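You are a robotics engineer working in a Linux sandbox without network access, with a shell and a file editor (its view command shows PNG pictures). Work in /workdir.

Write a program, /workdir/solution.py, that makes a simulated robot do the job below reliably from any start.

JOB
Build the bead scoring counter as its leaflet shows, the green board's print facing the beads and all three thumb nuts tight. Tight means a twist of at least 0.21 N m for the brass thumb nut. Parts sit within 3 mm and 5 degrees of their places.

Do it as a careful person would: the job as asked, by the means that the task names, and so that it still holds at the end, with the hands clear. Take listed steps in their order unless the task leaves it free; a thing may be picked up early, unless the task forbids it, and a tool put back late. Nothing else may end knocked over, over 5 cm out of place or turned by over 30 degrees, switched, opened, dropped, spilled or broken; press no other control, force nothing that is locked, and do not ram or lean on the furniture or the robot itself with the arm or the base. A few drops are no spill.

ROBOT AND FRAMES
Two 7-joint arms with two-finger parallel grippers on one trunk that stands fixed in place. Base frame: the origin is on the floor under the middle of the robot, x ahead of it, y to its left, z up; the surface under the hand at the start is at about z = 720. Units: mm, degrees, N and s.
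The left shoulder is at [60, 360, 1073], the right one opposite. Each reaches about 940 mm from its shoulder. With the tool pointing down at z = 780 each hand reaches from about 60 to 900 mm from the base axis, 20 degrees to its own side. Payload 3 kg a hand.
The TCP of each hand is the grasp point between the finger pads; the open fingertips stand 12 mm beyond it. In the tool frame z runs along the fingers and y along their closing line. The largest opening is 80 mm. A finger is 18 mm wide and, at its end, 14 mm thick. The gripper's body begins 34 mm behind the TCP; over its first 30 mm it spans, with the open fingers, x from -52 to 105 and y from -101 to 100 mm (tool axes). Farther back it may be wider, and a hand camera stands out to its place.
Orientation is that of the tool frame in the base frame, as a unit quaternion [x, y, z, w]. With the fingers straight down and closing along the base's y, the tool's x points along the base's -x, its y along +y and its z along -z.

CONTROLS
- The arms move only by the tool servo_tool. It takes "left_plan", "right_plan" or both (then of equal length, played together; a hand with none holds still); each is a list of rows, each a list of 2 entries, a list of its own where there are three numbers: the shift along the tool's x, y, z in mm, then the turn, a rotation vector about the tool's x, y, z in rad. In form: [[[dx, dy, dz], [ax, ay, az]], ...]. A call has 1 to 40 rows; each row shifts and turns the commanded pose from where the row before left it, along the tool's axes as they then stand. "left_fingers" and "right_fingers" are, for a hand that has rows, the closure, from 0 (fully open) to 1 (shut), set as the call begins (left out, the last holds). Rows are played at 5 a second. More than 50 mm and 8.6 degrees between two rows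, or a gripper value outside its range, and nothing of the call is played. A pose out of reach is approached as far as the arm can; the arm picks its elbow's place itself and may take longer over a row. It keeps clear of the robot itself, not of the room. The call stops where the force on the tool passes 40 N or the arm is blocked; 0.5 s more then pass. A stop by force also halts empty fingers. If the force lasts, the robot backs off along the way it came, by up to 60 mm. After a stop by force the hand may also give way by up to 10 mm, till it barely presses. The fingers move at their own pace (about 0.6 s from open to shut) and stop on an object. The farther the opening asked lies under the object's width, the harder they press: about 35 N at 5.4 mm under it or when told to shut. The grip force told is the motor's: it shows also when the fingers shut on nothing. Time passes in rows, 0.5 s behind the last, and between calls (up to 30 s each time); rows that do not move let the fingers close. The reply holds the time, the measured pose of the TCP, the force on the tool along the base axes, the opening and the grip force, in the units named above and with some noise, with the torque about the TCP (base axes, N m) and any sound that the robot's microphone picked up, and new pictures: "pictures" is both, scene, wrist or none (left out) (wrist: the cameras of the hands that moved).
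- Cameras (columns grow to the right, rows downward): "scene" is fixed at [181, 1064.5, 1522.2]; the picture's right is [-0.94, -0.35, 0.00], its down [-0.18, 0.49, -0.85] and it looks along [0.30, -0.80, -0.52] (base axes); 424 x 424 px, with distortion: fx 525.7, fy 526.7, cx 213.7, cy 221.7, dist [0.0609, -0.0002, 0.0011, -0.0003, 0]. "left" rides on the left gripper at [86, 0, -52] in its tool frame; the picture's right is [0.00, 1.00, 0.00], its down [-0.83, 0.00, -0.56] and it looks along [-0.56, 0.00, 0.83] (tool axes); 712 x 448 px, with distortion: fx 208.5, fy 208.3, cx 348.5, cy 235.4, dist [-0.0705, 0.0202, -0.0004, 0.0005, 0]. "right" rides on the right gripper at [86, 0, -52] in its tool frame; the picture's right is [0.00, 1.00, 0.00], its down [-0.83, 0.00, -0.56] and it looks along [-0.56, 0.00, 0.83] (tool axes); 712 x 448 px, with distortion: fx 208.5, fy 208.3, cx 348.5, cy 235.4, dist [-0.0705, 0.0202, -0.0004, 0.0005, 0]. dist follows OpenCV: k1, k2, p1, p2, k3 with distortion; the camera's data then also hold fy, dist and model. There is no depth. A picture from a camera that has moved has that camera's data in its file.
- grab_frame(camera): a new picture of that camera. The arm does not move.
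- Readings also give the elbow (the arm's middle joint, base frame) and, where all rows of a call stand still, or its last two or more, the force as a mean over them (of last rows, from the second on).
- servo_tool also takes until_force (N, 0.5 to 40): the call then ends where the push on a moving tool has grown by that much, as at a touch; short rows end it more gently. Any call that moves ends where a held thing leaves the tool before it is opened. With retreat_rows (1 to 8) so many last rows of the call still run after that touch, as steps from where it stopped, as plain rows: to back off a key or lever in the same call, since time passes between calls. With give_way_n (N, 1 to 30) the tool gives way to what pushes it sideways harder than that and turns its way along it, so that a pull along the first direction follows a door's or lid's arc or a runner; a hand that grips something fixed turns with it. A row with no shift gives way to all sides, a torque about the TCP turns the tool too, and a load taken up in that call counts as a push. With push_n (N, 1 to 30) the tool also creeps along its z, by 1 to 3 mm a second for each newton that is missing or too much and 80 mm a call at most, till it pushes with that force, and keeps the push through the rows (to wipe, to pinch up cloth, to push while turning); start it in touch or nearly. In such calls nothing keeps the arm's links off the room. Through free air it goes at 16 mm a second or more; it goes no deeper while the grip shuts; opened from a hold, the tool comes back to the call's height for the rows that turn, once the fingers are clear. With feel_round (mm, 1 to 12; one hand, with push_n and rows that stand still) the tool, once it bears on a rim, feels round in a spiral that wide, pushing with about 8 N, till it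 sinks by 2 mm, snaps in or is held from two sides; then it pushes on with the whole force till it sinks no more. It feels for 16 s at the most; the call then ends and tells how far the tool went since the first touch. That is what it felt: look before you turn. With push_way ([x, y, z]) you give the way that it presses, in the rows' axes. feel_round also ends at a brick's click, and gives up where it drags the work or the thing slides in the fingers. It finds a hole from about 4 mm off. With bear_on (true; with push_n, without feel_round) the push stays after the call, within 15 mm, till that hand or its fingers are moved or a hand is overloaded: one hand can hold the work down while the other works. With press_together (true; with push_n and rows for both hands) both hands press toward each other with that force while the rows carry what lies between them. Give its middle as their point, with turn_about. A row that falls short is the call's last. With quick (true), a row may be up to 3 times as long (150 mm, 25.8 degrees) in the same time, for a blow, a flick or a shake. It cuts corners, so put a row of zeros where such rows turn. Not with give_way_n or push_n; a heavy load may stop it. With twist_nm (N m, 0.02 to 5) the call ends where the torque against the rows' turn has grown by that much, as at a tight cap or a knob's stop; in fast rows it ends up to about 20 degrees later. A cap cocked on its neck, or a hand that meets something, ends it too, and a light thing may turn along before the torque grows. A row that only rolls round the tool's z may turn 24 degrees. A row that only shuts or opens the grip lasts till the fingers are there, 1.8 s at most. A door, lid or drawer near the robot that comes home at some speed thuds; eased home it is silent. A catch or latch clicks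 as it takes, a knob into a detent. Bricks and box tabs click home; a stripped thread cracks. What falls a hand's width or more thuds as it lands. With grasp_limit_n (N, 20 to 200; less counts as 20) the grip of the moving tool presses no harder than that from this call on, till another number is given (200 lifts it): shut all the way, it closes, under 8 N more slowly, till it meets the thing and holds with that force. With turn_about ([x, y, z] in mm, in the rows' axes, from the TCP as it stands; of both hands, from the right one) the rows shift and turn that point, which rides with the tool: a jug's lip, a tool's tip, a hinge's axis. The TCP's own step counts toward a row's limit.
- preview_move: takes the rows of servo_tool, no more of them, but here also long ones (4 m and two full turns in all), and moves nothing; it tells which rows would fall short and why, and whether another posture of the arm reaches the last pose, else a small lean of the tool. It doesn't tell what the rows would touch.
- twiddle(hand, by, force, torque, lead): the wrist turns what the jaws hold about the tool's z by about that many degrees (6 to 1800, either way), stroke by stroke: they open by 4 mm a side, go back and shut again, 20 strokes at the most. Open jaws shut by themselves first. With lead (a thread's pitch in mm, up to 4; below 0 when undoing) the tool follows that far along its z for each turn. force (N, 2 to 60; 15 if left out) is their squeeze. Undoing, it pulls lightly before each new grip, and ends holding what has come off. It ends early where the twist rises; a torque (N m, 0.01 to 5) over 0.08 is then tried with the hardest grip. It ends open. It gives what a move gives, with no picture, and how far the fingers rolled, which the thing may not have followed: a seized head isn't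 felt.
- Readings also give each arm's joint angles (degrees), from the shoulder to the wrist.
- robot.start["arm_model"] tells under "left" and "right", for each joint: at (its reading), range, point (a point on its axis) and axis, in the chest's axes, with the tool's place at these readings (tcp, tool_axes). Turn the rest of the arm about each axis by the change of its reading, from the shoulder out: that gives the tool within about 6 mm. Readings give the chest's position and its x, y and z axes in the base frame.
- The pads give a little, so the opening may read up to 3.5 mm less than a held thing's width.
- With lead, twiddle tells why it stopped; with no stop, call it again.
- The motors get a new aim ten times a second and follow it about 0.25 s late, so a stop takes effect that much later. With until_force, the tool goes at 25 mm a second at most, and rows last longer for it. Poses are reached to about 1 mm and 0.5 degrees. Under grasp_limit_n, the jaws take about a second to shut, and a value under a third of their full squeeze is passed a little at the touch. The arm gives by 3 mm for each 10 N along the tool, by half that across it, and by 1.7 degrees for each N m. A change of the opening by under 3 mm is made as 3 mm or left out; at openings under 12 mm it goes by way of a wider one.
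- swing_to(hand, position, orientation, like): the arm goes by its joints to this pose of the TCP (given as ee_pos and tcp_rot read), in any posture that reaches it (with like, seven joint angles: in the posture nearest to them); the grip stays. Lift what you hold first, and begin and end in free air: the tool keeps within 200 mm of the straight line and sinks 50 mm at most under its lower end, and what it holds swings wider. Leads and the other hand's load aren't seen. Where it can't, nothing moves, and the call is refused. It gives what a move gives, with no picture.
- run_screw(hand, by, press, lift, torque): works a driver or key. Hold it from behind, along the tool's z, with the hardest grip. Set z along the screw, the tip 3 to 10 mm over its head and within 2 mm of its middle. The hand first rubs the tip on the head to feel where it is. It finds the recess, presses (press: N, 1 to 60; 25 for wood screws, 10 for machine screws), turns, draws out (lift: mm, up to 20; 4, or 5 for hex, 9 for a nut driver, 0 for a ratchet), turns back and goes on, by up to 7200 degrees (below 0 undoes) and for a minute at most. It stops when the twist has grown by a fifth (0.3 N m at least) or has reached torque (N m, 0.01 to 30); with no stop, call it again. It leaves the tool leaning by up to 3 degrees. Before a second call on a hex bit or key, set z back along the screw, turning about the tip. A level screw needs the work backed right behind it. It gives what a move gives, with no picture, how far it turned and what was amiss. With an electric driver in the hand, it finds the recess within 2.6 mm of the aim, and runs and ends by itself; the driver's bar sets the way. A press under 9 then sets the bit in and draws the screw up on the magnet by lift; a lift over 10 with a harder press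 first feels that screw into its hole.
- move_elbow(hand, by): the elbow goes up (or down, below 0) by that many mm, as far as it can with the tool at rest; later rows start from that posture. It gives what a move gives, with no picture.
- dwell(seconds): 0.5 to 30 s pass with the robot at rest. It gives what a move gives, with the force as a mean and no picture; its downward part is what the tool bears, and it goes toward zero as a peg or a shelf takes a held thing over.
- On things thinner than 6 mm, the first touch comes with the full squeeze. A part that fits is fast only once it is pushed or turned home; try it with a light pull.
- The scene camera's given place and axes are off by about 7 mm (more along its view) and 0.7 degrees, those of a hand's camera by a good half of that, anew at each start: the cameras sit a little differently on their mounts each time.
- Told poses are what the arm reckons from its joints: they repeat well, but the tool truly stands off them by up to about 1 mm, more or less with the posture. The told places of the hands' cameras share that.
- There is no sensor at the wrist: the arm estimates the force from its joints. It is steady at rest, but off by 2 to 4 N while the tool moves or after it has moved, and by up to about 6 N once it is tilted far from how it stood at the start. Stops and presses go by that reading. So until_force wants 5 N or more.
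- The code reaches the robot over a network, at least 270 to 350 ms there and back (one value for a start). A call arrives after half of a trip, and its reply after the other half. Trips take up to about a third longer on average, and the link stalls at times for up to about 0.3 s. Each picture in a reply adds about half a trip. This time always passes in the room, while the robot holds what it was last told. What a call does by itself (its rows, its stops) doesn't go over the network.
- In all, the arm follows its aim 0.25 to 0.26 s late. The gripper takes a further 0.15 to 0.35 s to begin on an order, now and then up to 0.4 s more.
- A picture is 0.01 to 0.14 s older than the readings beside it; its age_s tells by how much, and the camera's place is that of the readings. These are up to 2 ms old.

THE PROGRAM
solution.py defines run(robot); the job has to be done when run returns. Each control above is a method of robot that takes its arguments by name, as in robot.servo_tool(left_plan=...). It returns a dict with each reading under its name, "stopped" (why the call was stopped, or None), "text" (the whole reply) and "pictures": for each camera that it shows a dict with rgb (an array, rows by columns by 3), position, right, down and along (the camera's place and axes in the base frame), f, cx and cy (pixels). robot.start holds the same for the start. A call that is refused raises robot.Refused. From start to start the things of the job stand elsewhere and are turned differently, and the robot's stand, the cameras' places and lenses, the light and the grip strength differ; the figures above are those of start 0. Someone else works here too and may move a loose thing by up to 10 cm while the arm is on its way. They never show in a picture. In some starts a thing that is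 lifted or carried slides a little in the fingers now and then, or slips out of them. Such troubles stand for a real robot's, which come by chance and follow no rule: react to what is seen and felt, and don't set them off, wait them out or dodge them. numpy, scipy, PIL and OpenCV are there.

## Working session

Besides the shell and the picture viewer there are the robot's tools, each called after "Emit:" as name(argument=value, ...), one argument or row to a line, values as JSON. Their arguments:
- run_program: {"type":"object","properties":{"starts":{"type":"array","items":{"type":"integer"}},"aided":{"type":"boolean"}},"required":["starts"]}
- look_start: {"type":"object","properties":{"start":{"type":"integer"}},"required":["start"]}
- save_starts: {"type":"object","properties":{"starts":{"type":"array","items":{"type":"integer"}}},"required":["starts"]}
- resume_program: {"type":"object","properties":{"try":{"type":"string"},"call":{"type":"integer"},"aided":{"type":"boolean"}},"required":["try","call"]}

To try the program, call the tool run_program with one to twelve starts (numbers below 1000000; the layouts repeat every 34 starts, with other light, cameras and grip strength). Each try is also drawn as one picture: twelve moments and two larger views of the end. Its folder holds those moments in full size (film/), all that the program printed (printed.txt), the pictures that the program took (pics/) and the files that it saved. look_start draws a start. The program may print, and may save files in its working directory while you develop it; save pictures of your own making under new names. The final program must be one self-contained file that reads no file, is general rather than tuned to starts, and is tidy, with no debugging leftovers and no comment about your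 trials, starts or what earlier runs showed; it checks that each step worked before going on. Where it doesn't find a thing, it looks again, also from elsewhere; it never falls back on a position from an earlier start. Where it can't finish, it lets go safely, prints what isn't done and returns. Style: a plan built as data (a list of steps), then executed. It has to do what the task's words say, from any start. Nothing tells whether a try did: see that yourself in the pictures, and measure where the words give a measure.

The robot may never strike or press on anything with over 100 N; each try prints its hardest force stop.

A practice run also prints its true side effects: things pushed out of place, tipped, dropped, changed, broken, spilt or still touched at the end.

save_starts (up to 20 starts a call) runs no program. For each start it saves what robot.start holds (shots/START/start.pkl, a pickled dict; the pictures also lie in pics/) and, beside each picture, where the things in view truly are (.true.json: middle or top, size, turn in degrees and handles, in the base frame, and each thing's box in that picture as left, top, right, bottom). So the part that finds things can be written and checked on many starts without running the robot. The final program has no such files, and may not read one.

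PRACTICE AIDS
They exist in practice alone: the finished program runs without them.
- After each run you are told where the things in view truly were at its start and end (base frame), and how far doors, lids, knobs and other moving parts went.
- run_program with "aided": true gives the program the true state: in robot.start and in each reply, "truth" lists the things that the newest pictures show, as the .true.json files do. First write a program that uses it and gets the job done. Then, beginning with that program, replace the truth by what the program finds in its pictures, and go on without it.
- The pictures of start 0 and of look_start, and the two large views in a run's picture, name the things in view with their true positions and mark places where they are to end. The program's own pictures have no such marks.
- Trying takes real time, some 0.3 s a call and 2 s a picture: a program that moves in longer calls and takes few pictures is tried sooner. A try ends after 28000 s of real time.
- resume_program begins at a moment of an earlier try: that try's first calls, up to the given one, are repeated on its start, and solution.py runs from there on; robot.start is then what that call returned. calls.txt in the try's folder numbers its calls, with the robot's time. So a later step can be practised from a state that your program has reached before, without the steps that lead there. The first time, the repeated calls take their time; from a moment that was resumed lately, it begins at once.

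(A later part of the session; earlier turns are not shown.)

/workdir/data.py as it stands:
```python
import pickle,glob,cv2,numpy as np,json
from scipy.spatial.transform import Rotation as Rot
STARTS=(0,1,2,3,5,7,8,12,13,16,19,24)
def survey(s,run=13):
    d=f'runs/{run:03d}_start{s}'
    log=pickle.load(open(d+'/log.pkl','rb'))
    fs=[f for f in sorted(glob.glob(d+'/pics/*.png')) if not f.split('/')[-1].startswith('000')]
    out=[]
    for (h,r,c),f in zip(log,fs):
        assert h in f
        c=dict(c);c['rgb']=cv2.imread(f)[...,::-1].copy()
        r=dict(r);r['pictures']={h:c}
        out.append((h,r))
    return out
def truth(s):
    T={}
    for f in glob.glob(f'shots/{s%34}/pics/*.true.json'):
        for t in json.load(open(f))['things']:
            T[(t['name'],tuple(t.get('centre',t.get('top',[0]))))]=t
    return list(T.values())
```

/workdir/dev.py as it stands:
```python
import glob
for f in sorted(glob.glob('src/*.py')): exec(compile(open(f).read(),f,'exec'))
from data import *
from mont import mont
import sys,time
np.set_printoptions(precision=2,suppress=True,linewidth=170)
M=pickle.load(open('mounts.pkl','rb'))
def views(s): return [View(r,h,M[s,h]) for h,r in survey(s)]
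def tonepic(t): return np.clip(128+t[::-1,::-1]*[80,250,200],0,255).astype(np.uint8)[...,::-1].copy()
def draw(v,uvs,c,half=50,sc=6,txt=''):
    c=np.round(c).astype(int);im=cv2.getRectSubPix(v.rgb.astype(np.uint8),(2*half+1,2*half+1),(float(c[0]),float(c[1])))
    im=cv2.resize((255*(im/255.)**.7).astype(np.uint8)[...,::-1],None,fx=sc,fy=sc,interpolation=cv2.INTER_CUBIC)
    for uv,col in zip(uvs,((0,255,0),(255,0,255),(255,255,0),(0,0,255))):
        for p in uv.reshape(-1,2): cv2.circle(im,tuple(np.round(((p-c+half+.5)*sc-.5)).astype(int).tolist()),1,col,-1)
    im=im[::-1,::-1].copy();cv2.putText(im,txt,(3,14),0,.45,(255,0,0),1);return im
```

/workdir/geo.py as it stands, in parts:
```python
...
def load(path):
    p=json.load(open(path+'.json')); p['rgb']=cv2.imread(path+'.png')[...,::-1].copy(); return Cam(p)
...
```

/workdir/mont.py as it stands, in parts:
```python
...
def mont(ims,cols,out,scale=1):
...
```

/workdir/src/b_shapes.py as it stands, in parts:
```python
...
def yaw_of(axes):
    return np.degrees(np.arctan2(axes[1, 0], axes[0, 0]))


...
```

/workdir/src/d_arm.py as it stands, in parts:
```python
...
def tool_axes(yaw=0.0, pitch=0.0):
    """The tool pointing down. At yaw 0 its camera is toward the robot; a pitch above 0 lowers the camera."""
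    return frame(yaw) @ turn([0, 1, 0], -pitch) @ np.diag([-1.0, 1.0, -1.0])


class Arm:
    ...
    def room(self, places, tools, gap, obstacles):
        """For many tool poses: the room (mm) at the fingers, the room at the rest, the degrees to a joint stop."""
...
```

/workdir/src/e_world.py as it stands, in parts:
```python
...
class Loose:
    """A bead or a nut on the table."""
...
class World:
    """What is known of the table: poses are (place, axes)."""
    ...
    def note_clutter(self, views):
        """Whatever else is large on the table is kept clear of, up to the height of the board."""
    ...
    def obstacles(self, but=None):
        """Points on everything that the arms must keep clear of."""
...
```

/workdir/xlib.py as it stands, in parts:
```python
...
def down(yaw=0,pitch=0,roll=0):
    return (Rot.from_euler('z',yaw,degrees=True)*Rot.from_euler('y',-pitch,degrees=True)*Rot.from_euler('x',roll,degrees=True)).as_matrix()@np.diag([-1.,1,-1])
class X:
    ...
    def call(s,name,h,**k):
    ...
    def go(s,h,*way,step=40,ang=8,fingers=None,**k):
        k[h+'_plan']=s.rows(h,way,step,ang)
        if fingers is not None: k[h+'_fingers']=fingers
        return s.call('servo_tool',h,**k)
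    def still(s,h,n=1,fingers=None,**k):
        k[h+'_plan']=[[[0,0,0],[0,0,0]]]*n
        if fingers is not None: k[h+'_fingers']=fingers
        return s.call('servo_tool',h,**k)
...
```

```bash
cd /workdir && cat xlib.py e11.py e9.py mk.sh pr.sh
```

```text
import numpy as np, pickle
from scipy.spatial.transform import Rotation as Rot
np.set_printoptions(precision=2,suppress=True,linewidth=160)
def down(yaw=0,pitch=0,roll=0):
    return (Rot.from_euler('z',yaw,degrees=True)*Rot.from_euler('y',-pitch,degrees=True)*Rot.from_euler('x',roll,degrees=True)).as_matrix()@np.diag([-1.,1,-1])
class X:
    free=True; n=0; err=np.zeros(6)
    def __init__(s,robot):
        s.robot=robot; s.r=robot.start; s.cmd={h:s.pose(h) for h in ('left','right')}
    def pose(s,h):
        return np.array(s.r[h+'_ee_pos']),Rot.from_quat(s.r[h+'_tcp_rot']).as_matrix()
    def rows(s,h,way,step=40,ang=8):
        p,R=s.cmd[h]; rows=[]
        for q,Q in way:
            q=np.array(q,float); Q=R if Q is None else Q
            w=Rot.from_matrix(R.T@Q).as_rotvec()
            n=int(max(1,np.ceil(np.linalg.norm(q-p)/step),np.ceil(np.degrees(np.linalg.norm(w))/ang)))
            d=(q-p)/n
            for i in range(n):
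                rows.append([(R.T@d).tolist(),(w/n).tolist()]); R=R@Rot.from_rotvec(w/n).as_matrix()
            p=q
        s.cmd[h]=(p,R)
        return rows
    def call(s,name,h,**k):
        r=getattr(s.robot,name)(**k)
        if h+'_ee_pos' in r: s.r=r
        if h+'_ee_pos' in r:
            p,R=s.pose(h); cp,cR=s.cmd[h]; s.err=np.r_[p-cp,np.degrees(Rot.from_matrix(R@cR.T).as_rotvec())]
            if r['stopped'] or name!='servo_tool' or 'push_n' in k or 'give_way_n' in k: s.cmd[h]=(p,R)
            elif s.free and not r["stopped"]: s.cmd[h]=(cp+.25*(p-cp),Rot.from_rotvec(.25*np.radians(s.err[3:])).as_matrix()@cR)
        s.n+=1
        s.show(name,h,r); return r
    def show(s,name,h,r):
        if h+'_ee_pos' not in r: print(name,r['text']); return
        print(s.n,name,h[0],'t',r['time_s'],r[h+'_ee_pos'],'e',np.round(s.err,1),'F',r[h+'_force'],'T',r[h+'_wrist_torque'],'gap',r[h+'_finger_gap'],r[h+'_gripper_force'],[l for l in r['text'].split('\n') if not l.startswith(('left_','right_','chest','time_s'))])
    def go(s,h,*way,step=40,ang=8,fingers=None,**k):
        k[h+'_plan']=s.rows(h,way,step,ang)
        if fingers is not None: k[h+'_fingers']=fingers
        return s.call('servo_tool',h,**k)
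    def still(s,h,n=1,fingers=None,**k):
        k[h+'_plan']=[[[0,0,0],[0,0,0]]]*n
        if fingers is not None: k[h+'_fingers']=fingers
        return s.call('servo_tool',h,**k)
    def pic(s,cam):
        s.n+=1
        return s.robot.grab_frame(camera=cam)
def run(robot):
    x=X(robot); x.show=lambda *a:None; log=[]
    park={h:([430,430*s,1020],down(0)) for h,s in (('left',1),('right',-1))}
    def look(h,p,R):
        r=x.go(h,(p,R),(p,R),(p,R),step=48,ang=8.4,pictures='wrist')
        log.append((h,{k:v for k,v in x.r.items() if k not in('pictures','truth')},{k:v for k,v in r['pictures'][h].items() if k!='rgb'}))
    x.go('left',park['left'],step=48)
    for h,s in (('right',-1),('left',1)):
        look(h,[500,220*s,1020],down(0,-15))
        look(h,[730,220*s,1000],down(0,-10))
        look(h,[690,100*s,990],down(60*s,0))
        look(h,[690,100*s,990],down(-60*s,0))
        look(h,[690,100*s,990],down(-130*s,0))
        look(h,[600,0,980],down(-20*s,20))
        look(h,[540,30*s,1000],down(0,-15))
        x.go(h,park[h],step=48)
    pickle.dump(log,open('log.pkl','wb'))
def rotv(ax,a): return Rot.from_rotvec(np.radians(a)*np.array(ax,float)).as_matrix()
def run(robot):
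    x=X(robot); h='right'
    x.go('left',([560,260,900],down(-60,0)),([590,200,800],down(-55,15)),fingers=0)
    x.go(h,([770.3,-232,1000],down(91.4)),([770.3,-232,920],down(91.4)),fingers=.6)
    x.go(h,([770.3,-232,884],down(91.4)),step=10);x.pic(h)
    x.still(h,fingers=1,grasp_limit_n=200);x.pic(h)
    x.go(h,([770.3,-232,920],down(91.4)),step=10)
    x.go(h,([740,-232,1000],down(91.4)),([700,12,1000],down(90.2)),([676,12,930],down(90.2)))
    # corner on the camera side (tool +x = base -y)
    c=np.array([80,0,160.])
    def pose(u,v,w,a,b):
        R=rotv([0,1,0],b)@rotv([1,0,0],a)@down(90.2)
        return np.array([674+u,11.7-80+v,740+w])-R@c,R
    x.go(h,pose(-2,8,5,3,4),step=10);x.pic(h);x.pic('left')
    x.go(h,pose(-2,8,5,3,4))
    x.free=False
    x.go(h,pose(-2,8,-1,3,4),step=1);x.pic('left')
    for u in (-1,0,1,2,3): x.go(h,pose(u,8,-1.5,3,4),step=1)
    x.pic('left');x.pic(h)
    x.go(h,pose(1,8,-3,3,0),step=1,ang=.5,until_force=8)
    x.pic('left')
    x.go(h,pose(0,-2,-3,3,0),step=1,ang=.5,until_force=8)
    x.go(h,pose(0,-2,-3,0,0),step=1,ang=.3,until_force=8)
    x.pic('left')
    x.go(h,pose(0,0,-17,0,0),step=1,ang=.3,until_force=8)
    x.pic('left');x.pic(h)
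#!/bin/bash
cat xlib.py $1 > solution.py
d=$(ls -d runs/* | tail -1); echo $d; date; sed 's/\[*"[a-z]* joints allow a turn about[^"]*"\]*//; s/servo_tool //; s/stop None//' $d/printed.txt; ls $d/pics/*.png | xargs -n1 basename | sed 's/.png//' | tr '\n' ' '
```

View /workdir/start0/pics/000_scene.png

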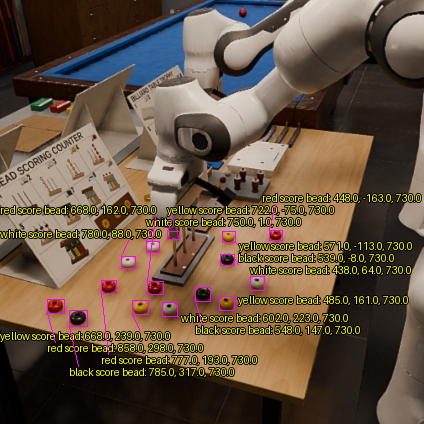

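```bash
cd /workdir && ls shots/16/pics runs/013_start16 runs/013_start16/pics | head -70; cat t8.py t6.py sh.py mont.py; python -c "
import pickle
s=pickle.load(open('shots/16/start.pkl','rb'))
for k,v in s.items():
    if k!='pictures': print(k,v)
"
```

```text
runs/013_start16:
calls.txt
film
film.png
log.pkl
pics
printed.txt
solution.py

runs/013_start16/pics:
000_left.json
000_left.png
000_right.json
000_right.png
000_scene.json
000_scene.png
002_right.json
002_right.png
004_right.json
004_right.png
005_right.json
005_right.png
007_right.json
007_right.png
008_right.json
008_right.png
010_right.json
010_right.png
011_right.json
011_right.png
014_left.json
014_left.png
016_left.json
016_left.png
017_left.json
017_left.png
019_left.json
019_left.png
020_left.json
020_left.png
022_left.json
022_left.png
023_left.json
023_left.png

shots/16/pics:
000_left.json
000_left.png
000_left.true.json
000_right.json
000_right.png
000_right.true.json
000_scene.json
000_scene.png
000_scene.true.json
from dev import *
import collections
R={}
for s in STARTS:
    V=views(s);t=time.time()
    base=find_base(V);board=find_board(V);scr=[board[0]+corners([-3,-82,-160],[3,82,2])@board[1].T]
    bar=find_bar(V,AREA,scr);leaf=find_leaflet(V,base,scr);t1=time.time()-t
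    F=find_rounds(V,AREA,scr);t2=time.time()-t
    T=truth(s);tb=[t for t in T if 'board' in t['name']][0]
    f=lambda o:'None' if o is None else '%s %.1f'%(o[0],yaw_of(o[1]))
    print(s,'base',f(base),'bar',f(bar),'leaf',f(leaf),'board',f(board),'err',(board[0]+board[1]@[0,0,-79.5]-tb['centre']),tb['yaw']+90,'%.1f %.1f'%(t1,t2))
    E=[];rest=[]
    for k,p,sh in F:
        m=[t for t in T if np.linalg.norm(np.array(t['centre'])-p)<12 and t['name'].startswith(k)]
        if m: E.append([*(p-m[0]['centre'])[:2],sh])
        else: rest.append((k,p[:2].round().tolist(),round(sh,2)))
    E=np.array(E);print('   ',len(E),E.mean(0),E.std(0),E[:,2].min().round(2),rest)
    R[s]=(base,bar,board,leaf,F)
pickle.dump(R,open('found.pkl','wb'))
exec(open('src/a_camera.py').read())
from data import *
from mont import mont
np.set_printoptions(precision=2,suppress=True,linewidth=160)
M=pickle.load(open('mounts.pkl','rb'))
h0,r0=survey(0)[0]; v0=View(r0,h0)
relp=(v0.told[0]-v0.tcp)@v0.tool; relR=v0.tool.T@v0.told[1]
def old(path,gap):
    c=json.load(open(path+'.json'));c['rgb']=cv2.imread(path+'.png')[...,::-1].copy()
    A=np.array([c['right'],c['down'],c['along']]).T;T=A@relR.T;p=np.array(c['position'])-T@relp
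    return View({'pictures':{'right':c},'right_ee_pos':p,'right_tcp_rot':Rotation.from_matrix(T).as_quat(),'right_finger_gap':gap},'right',M[0,'right'])
def draw(v,uvs,c,half=50,sc=6):
    c=np.round(c).astype(int);im=cv2.getRectSubPix(v.rgb.astype(np.uint8),(2*half+1,2*half+1),(float(c[0]),float(c[1])))
    im=cv2.resize((255*(im/255.)**.7).astype(np.uint8)[...,::-1],None,fx=sc,fy=sc,interpolation=cv2.INTER_CUBIC)
    for uv,col in zip(uvs,((0,255,0),(255,0,255),(255,255,0),(0,0,255))):
        for p in uv.reshape(-1,2): cv2.circle(im,tuple(np.round(((p-c+half+.5)*sc-.5)).astype(int).tolist()),1,col,-1)
    return im[::-1,::-1].copy()
def bead(R,H,a,b):
    t=np.linspace(0,np.pi/2,7)
    return np.concatenate([circle(R-a+a*np.cos(u),s*(H-b+b*np.sin(u))) for u in t for s in (1,-1)])
if __name__=='__main__':
    V=[old('runs/004_start0/pics/003_right',60),old('runs/004_start0/pics/006_right',60)]
    print(V[0].tcp,V[1].tcp)
    x=np.array([*V[1].tcp[:2],730,17.7,10,9,9,6,10])
    def pcs(v,x): return silhouette(v,bead(*x[3:7])+x[:3],4),chain(circle(x[7],x[8],20))+x[:3]
    for reach in (4,2,1.5):
        E=[[find_edges(v,v.rgb,p,reach,False) for p in pcs(v,x)] for v in V]
        def res(x):
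            o=[]
            for v,e in zip(V,E):
                for p,(uv,n,k) in zip((silhouette(v,bead(*x[3:7])+x[:3],1),chain(circle(x[7],x[8],100))+x[:3]),e):
                    o.append([cv2.pointPolygonTest(v.project(p[:,0]).astype(np.float32),tuple(u),True) for u in uv])
            return np.r_[np.concatenate(o),(x[2]-730)*.5,(x[4]-10)*3]
        x=least_squares(res,x,loss='cauchy',f_scale=.3,diff_step=None,jac=lambda x:np.array([(res(x+d*.05)-res(x-d*.05))/.1 for d in np.eye(len(x))]).T).x;print(x)
    ims=[draw(v,[v.project(np.concatenate(pcs(v,x))[:,0]),np.concatenate([q[0] for q in e])],v.project(x[:3])) for v,e in zip(V,E)]
    V=[old('runs/007_start0/pics/032_right',60),old('runs/007_start0/pics/034_right',28.3)]
    print(V[0].tcp,V[1].tcp)
    x=np.array([*V[1].tcp[:2],734,14.7,10,3.2])
    def pcs(v,x,k=1): return silhouette(v,np.r_[circle(x[3]),circle(x[3],-x[4])]+x[:3],4/k),chain(circle(x[5],0,12*k))+x[:3],chain(circle(x[3],0,30*k))+x[:3]
    for reach in (4,2,1.5):
        E=[[find_edges(v,v.rgb,p,reach,False) for p in pcs(v,x)] for v in V]
        def res(x):
            o=[]
            for v,e in zip(V,E):
                for p,(uv,n,k) in zip(pcs(v,x,4),e):
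                    o.append([cv2.pointPolygonTest(v.project(p[:,0]).astype(np.float32),tuple(u),True) for u in uv])
            return np.concatenate(o)
        x=least_squares(res,x,loss='cauchy',f_scale=.3,diff_step=None,jac=lambda x:np.array([(res(x+d*.05)-res(x-d*.05))/.1 for d in np.eye(len(x))]).T).x;print(x)
    ims+=[draw(v,[v.project(np.concatenate(pcs(v,x))[:,0]),np.concatenate([q[0] for q in e])],v.project(x[:3])) for v,e in zip(V,E)]
    v=V[1];v.shows(np.zeros((1,2)));ims.append((v.rgb*(.5+.5*v.own[...,None])*1.3).clip(0,255).astype(np.uint8)[::-1,::-1,::-1][:,53:-53])
    v=v0;v.remount(M[0,'right']);v.shows(np.zeros((1,2)));ims.append((v.rgb*(.5+.5*v.own[...,None])*1.3).clip(0,255).astype(np.uint8)[::-1,::-1,::-1][:,53:-53])
    mont(ims,3,'v/a.png')
import sys,glob
from geo import *
# usage: sh.py run cols scale crop names...
run=glob.glob(f'runs/{int(sys.argv[1]):03d}_*')[0]; cols=int(sys.argv[2]); sc=float(sys.argv[3]); crop=sys.argv[4]
ims=[]
for n in sys.argv[5:]:
    f=glob.glob(f'{run}/pics/{int(n):03d}_*.png')[0] if n.isdigit() else f'{run}/pics/{n}.png'
    im=cv2.imread(f)
    if 'scene' not in f:
        im=im[::-1,::-1]
        if crop=='c': im=im[20:260,200:520]
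        if crop=='m': im=im[0:330,130:590]
    im=cv2.resize(gam(im,.75),None,fx=sc,fy=sc,interpolation=cv2.INTER_CUBIC)
    cv2.putText(im,n,(5,20),0,.7,(0,255,0),2); ims.append(im)
mont(ims,cols,'v/a.png')
import sys,cv2,numpy as np
def mont(ims,cols,out,scale=1):
    ims=[cv2.resize(i,None,fx=scale,fy=scale,interpolation=cv2.INTER_CUBIC) if scale!=1 else i for i in ims]
    h=max(i.shape[0] for i in ims);w=max(i.shape[1] for i in ims)
    rows=(len(ims)+cols-1)//cols
    M=np.zeros((rows*h,cols*w,3),np.uint8)
    for k,i in enumerate(ims):
        if i.ndim==2: i=cv2.cvtColor(i,cv2.COLOR_GRAY2BGR)
        M[k//cols*h:k//cols*h+i.shape[0],k%cols*w:k%cols*w+i.shape[1]]=i
    cv2.imwrite(out,M)
stopped None
text time_s: 0.0
left_ee_pos: [605.4, 104.5, 1043.8]
left_tcp_rot: [0.0, 1.0, 0.0, 0.0]
left_force: [0.0, 0.0, 0.0]
left_wrist_torque: [0.0, 0.0, 0.0]
left_finger_gap: 80.1
left_gripper_force: 0.0
left_joint angles: [19.9, 10.7, 5.5, 108.8, -1.2, 60.5, 25.9]
left_elbow: [187.9, 305.0, 1368.0]
right_ee_pos: [547.5, -366.9, 1001.6]
right_tcp_rot: [0.0, 1.0, 0.0, 0.0]
right_force: [0.0, 0.0, 0.0]
right_wrist_torque: [0.0, 0.0, 0.0]
right_finger_gap: 80.1
right_gripper_force: 0.0
right_joint angles: [-1.7, -5.1, 0.9, 135.6, 0.1, 49.5, -0.9]
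right_elbow: [114.0, -359.9, 1395.1]
chest position: [-0.1, -0.1, 1073.0]
chest axes: [[1.0, 0.0, 0.0], [0.0, 1.0, 0.0], [0.0, 0.0, 1.0]]
time_s 0.0
left_ee_pos [605.4, 104.5, 1043.8]
left_tcp_rot [0.0, 1.0, 0.0, 0.0]
left_force [0.0, 0.0, 0.0]
left_wrist_torque [0.0, 0.0, 0.0]
left_finger_gap 80.1
left_gripper_force 0.0
left_joint angles [19.9, 10.7, 5.5, 108.8, -1.2, 60.5, 25.9]
left_elbow [187.9, 305.0, 1368.0]
right_ee_pos [547.5, -366.9, 1001.6]
right_tcp_rot [0.0, 1.0, 0.0, 0.0]
right_force [0.0, 0.0, 0.0]
right_wrist_torque [0.0, 0.0, 0.0]
right_finger_gap 80.1
right_gripper_force 0.0
right_joint angles [-1.7, -5.1, 0.9, 135.6, 0.1, 49.5, -0.9]
right_elbow [114.0, -359.9, 1395.1]
chest position [-0.1, -0.1, 1073.0]
chest axes [[1.0, 0.0, 0.0], [0.0, 1.0, 0.0], [0.0, 0.0, 1.0]]
arm_model {'left': {'at': [19.89, 10.73, 5.53, 108.85, -1.17, 60.46, 25.86], 'range': [[-164.0, 164.0], [-99.0, 99.0], [-164.0, 164.0], [6.0, 174.0], [-164.0, 164.0], [-33.0, 179.0], [-209.0, 119.0]], 'point': [[60.0, 360.0, 0.0], [60.0, 360.0, 0.0], [115.3, 340.0, 310.5], [188.5, 305.1, 295.2], [526.4, 142.9, 177.8], [526.4, 142.9, 177.8], [605.5, 104.4, 70.8]], 'axis': [[0.0, 0.0, -1.0], [0.3401, 0.9404, 0.0], [-0.175, 0.0633, -0.9825], [0.4276, 0.9038, -0.0179], [-0.7828, 0.3801, 0.4928], [0.4367, 0.8996, -0.0002], [-0.0002, 0.0003, 1.0]], 'slides': [False, False, False, False, False, False, False], 'tcp': [605.6, 104.4, -29.2], 'tool_axes': [[-1.0, 0.0005, -0.0002], [0.0005, 1.0, -0.0003], [0.0002, -0.0003, -1.0]]}, 'right': {'at': [-1.73, -5.12, 0.92, 135.6, 0.11, 49.52, -0.91], 'range': [[-164.0, 164.0], [-99.0, 99.0], [-164.0, 164.0], [6.0, 174.0], [-164.0, 164.0], [-33.0, 179.0], [-209.0, 119.0]], 'point': [[60.0, -360.0, 0.0], [60.0, -360.0, 0.0], [31.8, -359.1, 314.7], [114.0, -360.3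, 322.1], [459.5, -365.5, 135.6], [459.5, -365.5, 135.6], [547.5, -366.8, 28.5]], 'axis': [[0.0, 0.0, 1.0], [0.0301, 0.9995, 0.0], [-0.0893, 0.0027, 0.996], [0.0142, 0.9999, -0.0014], [0.7605, -0.0117, -0.6492], [0.0154, 0.9999, 0.0], [-0.0001, 0.0, -1.0]], 'slides': [False, False, False, False, False, False, False], 'tcp': [547.5, -366.8, -71.5], 'tool_axes': [[-1.0, -0.0005, 0.0001], [-0.0005, 1.0, 0.0], [-0.0001, 0.0, -1.0]]}}
```

```bash
cd /workdir && cat > t14.py <<'E'
from dev import *
R=pickle.load(open('found.pkl','rb'))
def grasps(arm,W,item):
    opts=[(y,p) for y in range(0,360,10) for p in (0,-10,-20,-30,-40,-50,10)]
    tools=np.array([tool_axes(*o) for o in opts]);pit=np.radians([o[1] for o in opts])
    z=TABLE+2+12*np.cos(pit)+9*np.abs(np.sin(pit))
    places=np.c_[np.tile(item.place[:2],(len(z),1)),z]
    f,b,sp=arm.room(places,tools,50,W.obstacles(item))
    sc=2*np.minimum(f,8)+np.minimum(b,25)+np.minimum(sp,15)-.2*np.abs(np.degrees(pit))
    k=sc.argmax();return sc[k],opts[k],f[k],b[k],sp[k]
for s in STARTS:
    V=views(s);W=World();W.base,W.bar,W.board,W.leaflet,F=R[s]
    W.stand=(np.r_[W.board[0][:2],745],W.board[1]);W.loose=[Loose(k,p) for k,p,_ in F];W.note_clutter(V)
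    st=pickle.load(open(f'shots/{s}/start.pkl','rb'));A={h:Arm(st,h) for h in SIDE};t=time.time();n=0
    print(s,'base',W.base[0][:2].round(),'bar',W.bar[0][:2].round(),round(yaw_of(W.bar[1])))
    for it in W.loose:
        if it.place[0]<W.base[0][0]: continue
        G={h:grasps(A[h],W,it) for h in SIDE}
        if max(g[0] for g in G.values())<48: print('   ',it.kind,it.place[:2].round(),*[(h[0],g[1],np.array(g[2:]).round().tolist()) for h,g in G.items()])
print(time.time()-t)
for s in range(34):
    tb=[t for t in truth(s) if 'board' in t['name']]
    print(s,[(t['centre'][:2],t['yaw']+90) for t in tb][:1],end='; ')
E
python t14.py
```

```text
0 base [650.  12.] bar [ 667. -211.] -1
    nut [808. -57.] ('l', (110, -40), [19.0, -36.0, 12.0]) ('r', (80, 10), [20.0, -5.0, 12.0])
    white [751.   0.] ('l', (60, -30), [17.0, 8.0, 6.0]) ('r', (290, -30), [16.0, -3.0, 24.0])
    white [780.  88.] ('l', (220, 10), [47.0, 9.0, 16.0]) ('r', (160, -50), [26.0, -28.0, 10.0])
    yellow [723. -75.] ('l', (200, -20), [7.0, -17.0, 30.0]) ('r', (200, -10), [8.0, -8.0, 33.0])
1 base [ 600. -138.] bar [ 615. -358.] 2
    yellow [ 701. -162.] ('l', (120, -40), [9.0, -22.0, 14.0]) ('r', (10, -20), [29.0, 15.0, 38.0])
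    red [684.  -0.] ('l', (70, -20), [20.0, 19.0, 41.0]) ('r', (70, -20), [20.0, 19.0, 25.0])
    yellow [687. -68.] ('l', (40, -20), [10.0, 5.0, 21.0]) ('r', (40, -20), [10.0, 14.0, 33.0])
    black [764. -33.] ('l', (180, -30), [42.0, 7.0, 31.0]) ('r', (0, 0), [49.0, 13.0, 26.0])
2 base [600. -38.] bar [ 672. -274.] 6
    white [ 746. -106.] ('l', (90, -40), [2.0, -8.0, 20.0]) ('r', (140, 10), [36.0, 18.0, 36.0])
    red [746.  23.] ('l', (40, -10), [18.0, 16.0, 24.0]) ('r', (300, -10), [14.0, 5.0, 17.0])
    yellow [682. -82.] ('l', (40, -20), [6.0, -5.0, 19.0]) ('r', (350, -30), [19.0, 6.0, 26.0])
    white [773.  85.] ('l', (10, -10), [13.0, 23.0, 5.0]) ('r', (260, -40), [24.0, -5.0, 19.0])
    yellow [674.  69.] ('l', (350, 10), [14.0, 5.0, 49.0]) ('r', (340, -20), [7.0, 5.0, 9.0])
3 base [600. -87.] bar [ 630. -314.] -9
    white [ 684. -117.] ('l', (60, -40), [2.0, -2.0, 13.0]) ('r', (10, -30), [14.0, 9.0, 23.0])
    black [700. -37.] ('l', (40, -20), [16.0, 13.0, 23.0]) ('r', (320, -20), [18.0, 14.0, 35.0])
5 base [600. -88.] bar [ 622. -322.] 11
    red [ 784. -214.] ('l', (0, 0), [-99.0, -99.0, -1.0]) ('r', (0, -10), [44.0, 12.0, 28.0])
    nut [ 711. -143.] ('l', (80, -50), [21.0, -9.0, 16.0]) ('r', (20, -20), [21.0, 15.0, 34.0])
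    yellow [679.   9.] ('l', (350, -20), [4.0, 7.0, 23.0]) ('r', (330, -30), [6.0, 21.0, 22.0])
7 base [700.  12.] bar [ 719. -206.] -5
    yellow [848. -50.] ('l', (0, 0), [-99.0, -99.0, -1.0]) ('r', (190, -30), [23.0, -19.0, 22.0])
    yellow [780. 118.] ('l', (50, -20), [5.0, 9.0, 14.0]) ('r', (180, -50), [18.0, -17.0, 14.0])
    nut [791. -23.] ('l', (180, -20), [28.0, -27.0, 25.0]) ('r', (280, -30), [5.0, -14.0, 11.0])
8 base [600.  12.] bar [419. -93.] -18
    red [766. 132.] ('l', (350, -10), [10.0, 16.0, 26.0]) ('r', (260, -50), [17.0, -19.0, 5.0])
    white [774. 208.] ('l', (330, 0), [12.0, 16.0, 39.0]) ('r', (0, 0), [-99.0, -99.0, -1.0])
    black [680. 118.] ('l', (0, -20), [24.0, 12.0, 40.0]) ('r', (300, -40), [1.0, -4.0, 17.0])
    nut [685. -33.] ('l', (40, -30), [8.0, 18.0, 22.0]) ('r', (330, -20), [13.0, 6.0, 36.0])
12 base [600.  12.] bar [ 703. -198.] -3
    red [682. 102.] ('l', (350, -20), [11.0, 10.0, 38.0]) ('r', (310, -30), [3.0, 6.0, 10.0])
    yellow [677. 177.] ('l', (160, -10), [12.0, 18.0, 23.0]) ('r', (160, -30), [10.0, 3.0, 19.0])
    black [700. -33.] ('l', (0, -10), [21.0, -9.0, 22.0]) ('r', (340, -10), [20.0, -9.0, 37.0])
    black [763.  -5.] ('l', (260, 10), [14.0, 5.0, 20.0]) ('r', (80, 0), [12.0, -6.0, 16.0])
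13 base [600.  12.] bar [ 651. -220.] -1
    white [704. 166.] ('l', (40, -20), [16.0, 17.0, 43.0]) ('r', (160, -40), [11.0, -4.0, 12.0])
    red [770. -19.] ('l', (290, 10), [12.0, -11.0, 22.0]) ('r', (20, 0), [30.0, -2.0, 16.0])
    black [706.  97.] ('l', (340, -20), [10.0, 19.0, 30.0]) ('r', (300, -30), [23.0, 9.0, 6.0])
    white [905. 257.] ('l', (130, -40), [63.0, 20.0, 15.0]) ('r', (0, 0), [-99.0, -99.0, -1.0])
16 base [700. -39.] bar [ 714. -276.] -5
    white [ 782. -108.] ('l', (160, -50), [9.0, -37.0, 16.0]) ('r', (180, -10), [29.0, -15.0, 36.0])
    white [779.  71.] ('l', (350, 10), [18.0, 7.0, 34.0]) ('r', (180, -20), [25.0, -14.0, 14.0])
    yellow [862. -42.] ('l', (0, 0), [-99.0, -99.0, -1.0]) ('r', (190, -40), [21.0, -37.0, 17.0])
    white [861.  43.] ('l', (160, -40), [24.0, -1.0, 18.0]) ('r', (0, 0), [-99.0, -99.0, -1.0])
19 base [ 650. -138.] bar [ 684. -353.] 13
    red [811. -33.] ('l', (170, -30), [16.0, 6.0, 22.0]) ('r', (260, -20), [9.0, -6.0, 11.0])
    red [735. -30.] ('l', (350, 10), [10.0, 12.0, 33.0]) ('r', (320, -20), [9.0, 3.0, 20.0])
    yellow [ 834. -102.] ('l', (0, 0), [-99.0, -99.0, -1.0]) ('r', (50, 10), [15.0, -6.0, 14.0])
    nut [ 729. -184.] ('l', (170, -50), [11.0, -30.0, 16.0]) ('r', (330, -20), [7.0, 1.0, 37.0])
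    nut [ 766. -124.] ('l', (140, -30), [13.0, -24.0, 17.0]) ('r', (320, -20), [8.0, 13.0, 19.0])
24 base [650. -38.] bar [ 653. -267.] -5
    yellow [900. 213.] ('l', (130, -50), [18.0, 22.0, 18.0]) ('r', (0, 0), [-99.0, -99.0, -1.0])
    red [ 821. -101.] ('l', (0, 0), [-99.0, -99.0, -1.0]) ('r', (70, 10), [29.0, -2.0, 20.0])
    white [767. -27.] ('l', (80, -40), [27.0, -2.0, 16.0]) ('r', (290, -30), [29.0, 6.0, 19.0])
    yellow [ 728. -113.] ('l', (200, -20), [10.0, -25.0, 17.0]) ('r', (10, -20), [16.0, -0.0, 20.0])
1.2516047954559326
0 [([773.0, -231.0], 1.0)]; 1 [([769.0, -367.0], 11.0)]; 2 [([759.0, -280.0], -4.0)]; 3 [([772.0, -312.0], 10.0)]; 4 [([725.0, -216.0], 7.0)]; 5 [([707.0, -327.0], -1.0)]; 6 [([730.0, -270.0], 7.0)]; 7 [([864.0, -215.0], 15.0)]; 8 [([738.0, -217.0], 9.0)]; 9 [([786.0, -333.0], -3.0)]; 10 [([750.0, -274.0], -10.0)]; 11 [([718.0, -201.0], -2.0)]; 12 [([784.0, -140.0], 3.0)]; 13 [([750.0, -179.0], 13.0)]; 14 [([730.0, -120.0], 10.0)]; 15 [([739.0, -266.0], -6.0)]; 16 [([846.0, -251.0], -13.0)]; 17 [([764.0, -197.0], -11.0)]; 18 [([798.0, -267.0], 0.0)]; 19 [([796.0, -355.0], 17.0)]; 20 [([770.0, -166.0], 2.0)]; 21 [([766.0, -278.0], -15.0)]; 22 [([809.0, -196.0], 10.0)]; 23 [([739.0, -219.0], -2.0)]; 24 [([826.0, -281.0], 5.0)]; 25 [([730.0, -220.0], -4.0)]; 26 [([740.0, -199.0], 17.0)]; 27 [([837.0, -167.0], 0.0)]; 28 [([748.0, -229.0], 6.0)]; 29 [([770.0, -306.0], 1.0)]; 30 [([785.0, -280.0], -1.0)]; 31 [([734.0, -261.0], -1.0)]; 32 [([755.0, -283.0], -5.0)]; 33 [([774.0, -167.0], -4.0)]; 
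```

```bash
cd /workdir && cat > e12.py <<'E'
def lookat(p,t,up=(0,0,1)):
    # tool pose whose camera (at p) looks at t, tool x roughly up
    a=np.array(t,float)-p;a/=np.linalg.norm(a);u=np.array(up,float);u=u-a*(u@a);u/=np.linalg.norm(u)
    z=.83*a+.56*u;x=-.56*a+.83*u;z/=np.linalg.norm(z);x-=z*(x@z);x/=np.linalg.norm(x)
    R=np.c_[x,np.cross(z,x),z]
    return np.array(p)-R@[86,0,-52],R
def run(robot):
    x=X(robot); log=[]
    def look(p,t,up):
        P=lookat(np.array(p,float),t,up)
        try: r=x.call('swing_to','left',hand='left',position=P[0].tolist(),orientation=Rot.from_matrix(P[1]).as_quat().tolist())
        except robot.Refused as e: print('refused',e); return
        shot()
    def shot():
        r=x.still('left',2,pictures='wrist')
        log.append(('left',{k:v for k,v in x.r.items() if k not in('pictures','truth')},{k:v for k,v in r['pictures']['left'].items() if k!='rgb'}))
    x.go('left',([430,430,1020],down(0)),step=48)
    x.go('right',([560,-150,1000],down(0)),step=48,fingers=.375)
    look([480,190,1130],[480,-150,1130],[1,0,0])
    x.go('right',([560,-150,1000],down(90)));shot()
    x.go('right',([560,-150,1000],down(180)));shot()
    x.go('right',([560,-150,1000],down(-90)),ang=8);shot()
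    x.go('right',([560,-150,1000],down(0)));
    look([480,120,950],[480,-150,1130],[1,0,0])
    look([760,100,1100],[480,-150,1130],[0,0,1])
    look([300,120,1050],[480,-150,1130],[0,0,1])
    pickle.dump(log,open('log.pkl','wb'))
E
./mk.sh e12.py
```

```text
(no output)
```

Emit:
run_program(
  starts=[8],
)

```text
start 8: the program ran to its end; ended at 39 s after 16 calls; force stops 0; side effects: none; picture: runs/014_start8/film.png
truly, at the start (base frame, mm): white score bead middle [742.0, 296.0, 730.0], turned -12.0 degrees; white score bead middle [589.0, 179.0, 730.0], turned 170.0 degrees; white score bead middle [774.0, 207.0, 730.0], turned -106.0 degrees; white score bead middle [677.0, 207.0, 730.0], turned 21.0 degrees; black score bead middle [679.0, 117.0, 730.0], turned 69.0 degrees; yellow score bead middle [497.0, 77.0, 730.0], turned -87.0 degrees; yellow score bead middle [298.0, -164.0, 730.0], turned 24.0 degrees; yellow score bead middle [517.0, 8.0, 730.0], turned 137.0 degrees; yellow score bead middle [834.0, 289.0, 730.0], turned 106.0 degrees; black score bead middle [470.0, 186.0, 730.0], turned -156.0 degrees; red score bead middle [403.0, 309.0, 730.0], turned -86.0 degrees; red score bead middle [605.0, 294.0, 730.0], turned 44.0 degrees; red score bead middle [766.0, 132.0, 730.0], turned -110.0 degrees; red score bead middle [587.0, -130.0, 730.0], turned 58.0 degrees; black score bead middle [678.0, 300.0, 730.0], turned 50.0 degrees; green back board middle [738.0, -217.0, 803.0], turned -81.0 degrees
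truly, at the end (base frame, mm): black score bead middle [679.0, 117.0, 730.0], turned 69.0 degrees; yellow score bead middle [497.0, 77.0, 730.0], turned -87.0 degrees; yellow score bead middle [298.0, -164.0, 730.0], turned 24.0 degrees; yellow score bead middle [517.0, 8.0, 730.0], turned 137.0 degrees; black score bead middle [470.0, 186.0, 730.0], turned -156.0 degrees; red score bead middle [766.0, 132.0, 730.0], turned -110.0 degrees; red score bead middle [587.0, -130.0, 730.0], turned 58.0 degrees; green back board middle [738.0, -217.0, 803.0], turned -81.0 degrees; wooden end bar middle [419.0, -92.0, 727.0], turned -108.0 degrees; brass thumb nut middle [628.0, -257.0, 727.0], turned -8.0 degrees; brass thumb nut middle [685.0, -34.0, 727.0], turned -178.0 degrees; brass thumb nut middle [538.0, -199.0, 727.0], turned -169.0 degrees; score counter frame middle [600.0, 12.0, 817.0], turned -90.0 degrees; back board stand middle [741.0, -217.0, 730.0], turned -81.0 degrees; turned trophy leg middle [580.0, -383.0, 757.0], turned -90.0 degrees; turned trophy leg middle [520.0, -383.0, 757.0], turned -90.0 degrees
-0.18, -0.35] gap 80.0 0.0 []
4 servo_tool l t 8.2 [437.3, 98.9, 1130.3] e [ 0.1  0.1  0.   0.1 -0.1 -0.1] F [-0.9, 0.7, 1.7] T [0.46, -0.18, -0.37] gap 80.0 0.1 ["left joints allow a turn about the tool's z of: [360.0, -70.0]"]
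5 servo_tool r t 11.6 [560.2, -149.5, 999.9] e [ 0.2  0.5 -0.1 -0.1  0.2  0.2] F [0.0, 1.8, 0.7] T [-0.05, 0.12, 0.12] gap 50.0 0.2 ["right joints allow a turn about the tool's z of: [180.0, -140.0]"]
6 servo_tool l t 12.9 [437.3, 98.8, 1130.3] e [ 0.1 -0.   0.  -0.  -0.1 -0.1] F [-1.1, 0.7, 1.7] T [0.46, -0.19, -0.35] gap 80.0 0.1 ["left joints allow a turn about the tool's z of: [360.0, -70.0]"]
7 servo_tool r t 16.5 [560.2, -149.5, 1000.0] e [0.2 0.5 0.  0.1 0.2 0.1] F [1.1, -0.8, 0.2] T [0.16, 0.06, 0.12] gap 50.0 0.0 ["right joints allow a turn about the tool's z of: [270.0, -50.0]"]
8 servo_tool l t 17.8 [437.3, 98.8, 1130.3] e [ 0.1 -0.   0.  -0.  -0.  -0. ] F [-1.1, 0.8, 1.7] T [0.45, -0.18, -0.36] gap 80.0 0.0 ["left joints allow a turn about the tool's z of: [360.0, -70.0]"]
9 servo_tool r t 23.8 [560.3, -150.0, 1000.1] e [0.3 0.  0.1 0.2 0.  0.4] F [2.0, 2.3, 0.4] T [-0.07, 0.36, 0.3] gap 50.0 0.1 ["right joints allow a turn about the tool's z of: [360.0, 0.0]"]
10 servo_tool l t 25.0 [437.3, 98.8, 1130.3] e [ 0. -0.  0. -0. -0. -0.] F [-1.7, 1.6, 0.3] T [0.25, -0.2, -0.26] gap 80.0 0.1 ["left joints allow a turn about the tool's z of: [360.0, -70.0]"]
11 servo_tool r t 26.7 [559.6, -149.2, 999.6] e [ -0.4   0.8  -0.4   0.4   0.  -80.9] F [2.2, 0.4, -0.2] T [0.02, 0.21, 0.15] gap 50.0 0.0 ['right hand out of reach, approached as far as the arm can: row 2 (row 2: joint 2, 7 at its end (1 is at the shoulder); short by 1.0 mm and 6.0 degrees)', "right joints allow a turn about the tool's z of: [330.0, 0.0]"]
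12 swing_to l t 29.8 [437.7, 44.2, 1000.9] e [   0.4  -54.6 -129.4  -33.6   -0.2   -0.1] F [-2.0, -2.2, 0.9] T [0.57, -0.17, -0.12] gap 80.0 0.1 []
13 servo_tool l t 31.1 [437.8, 44.3, 1001.0] e [0.1 0.1 0.1 0.1 0.1 0. ] F [-1.9, -2.0, 0.8] T [0.56, -0.19, -0.13] gap 80.0 0.0 ["left joints allow a turn about the tool's z of: [300.0, -50.0]"]
refused it found no way there; nothing moved
14 swing_to l t 37.0 [354.6, 37.6, 1030.8] e [-83.1  -6.6  29.9  40.3 -78.2  63.6] F [-2.3, -0.2, -0.4] T [0.54, -0.13, -0.18] gap 80.0 0.1 []
15 servo_tool l t 38.2 [354.7, 37.7, 1030.8] e [0.1 0.1 0.  0.  0.  0. ] F [-2.5, -0.4, 0.3] T [0.54, -0.11, -0.16] gap 80.0 0.1 ["left joints allow a turn about the tool's z of: [200.0, -150.0]"]
```

```bash
cd /workdir && python - <<'E'
from dev import *
fs=[f for f in sorted(glob.glob('runs/014_start8/pics/*_left.png')) if '000' not in f]
ims=[cv2.resize((255*(cv2.imread(f)/255.)**.7).astype(np.uint8),None,fx=1,fy=1) for f in fs]
print(fs);mont(ims,2,'v/a.png',1.1)
E
```

```text
['runs/014_start8/pics/005_left.png', 'runs/014_start8/pics/007_left.png', 'runs/014_start8/pics/010_left.png', 'runs/014_start8/pics/013_left.png', 'runs/014_start8/pics/017_left.png', 'runs/014_start8/pics/021_left.png']
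```

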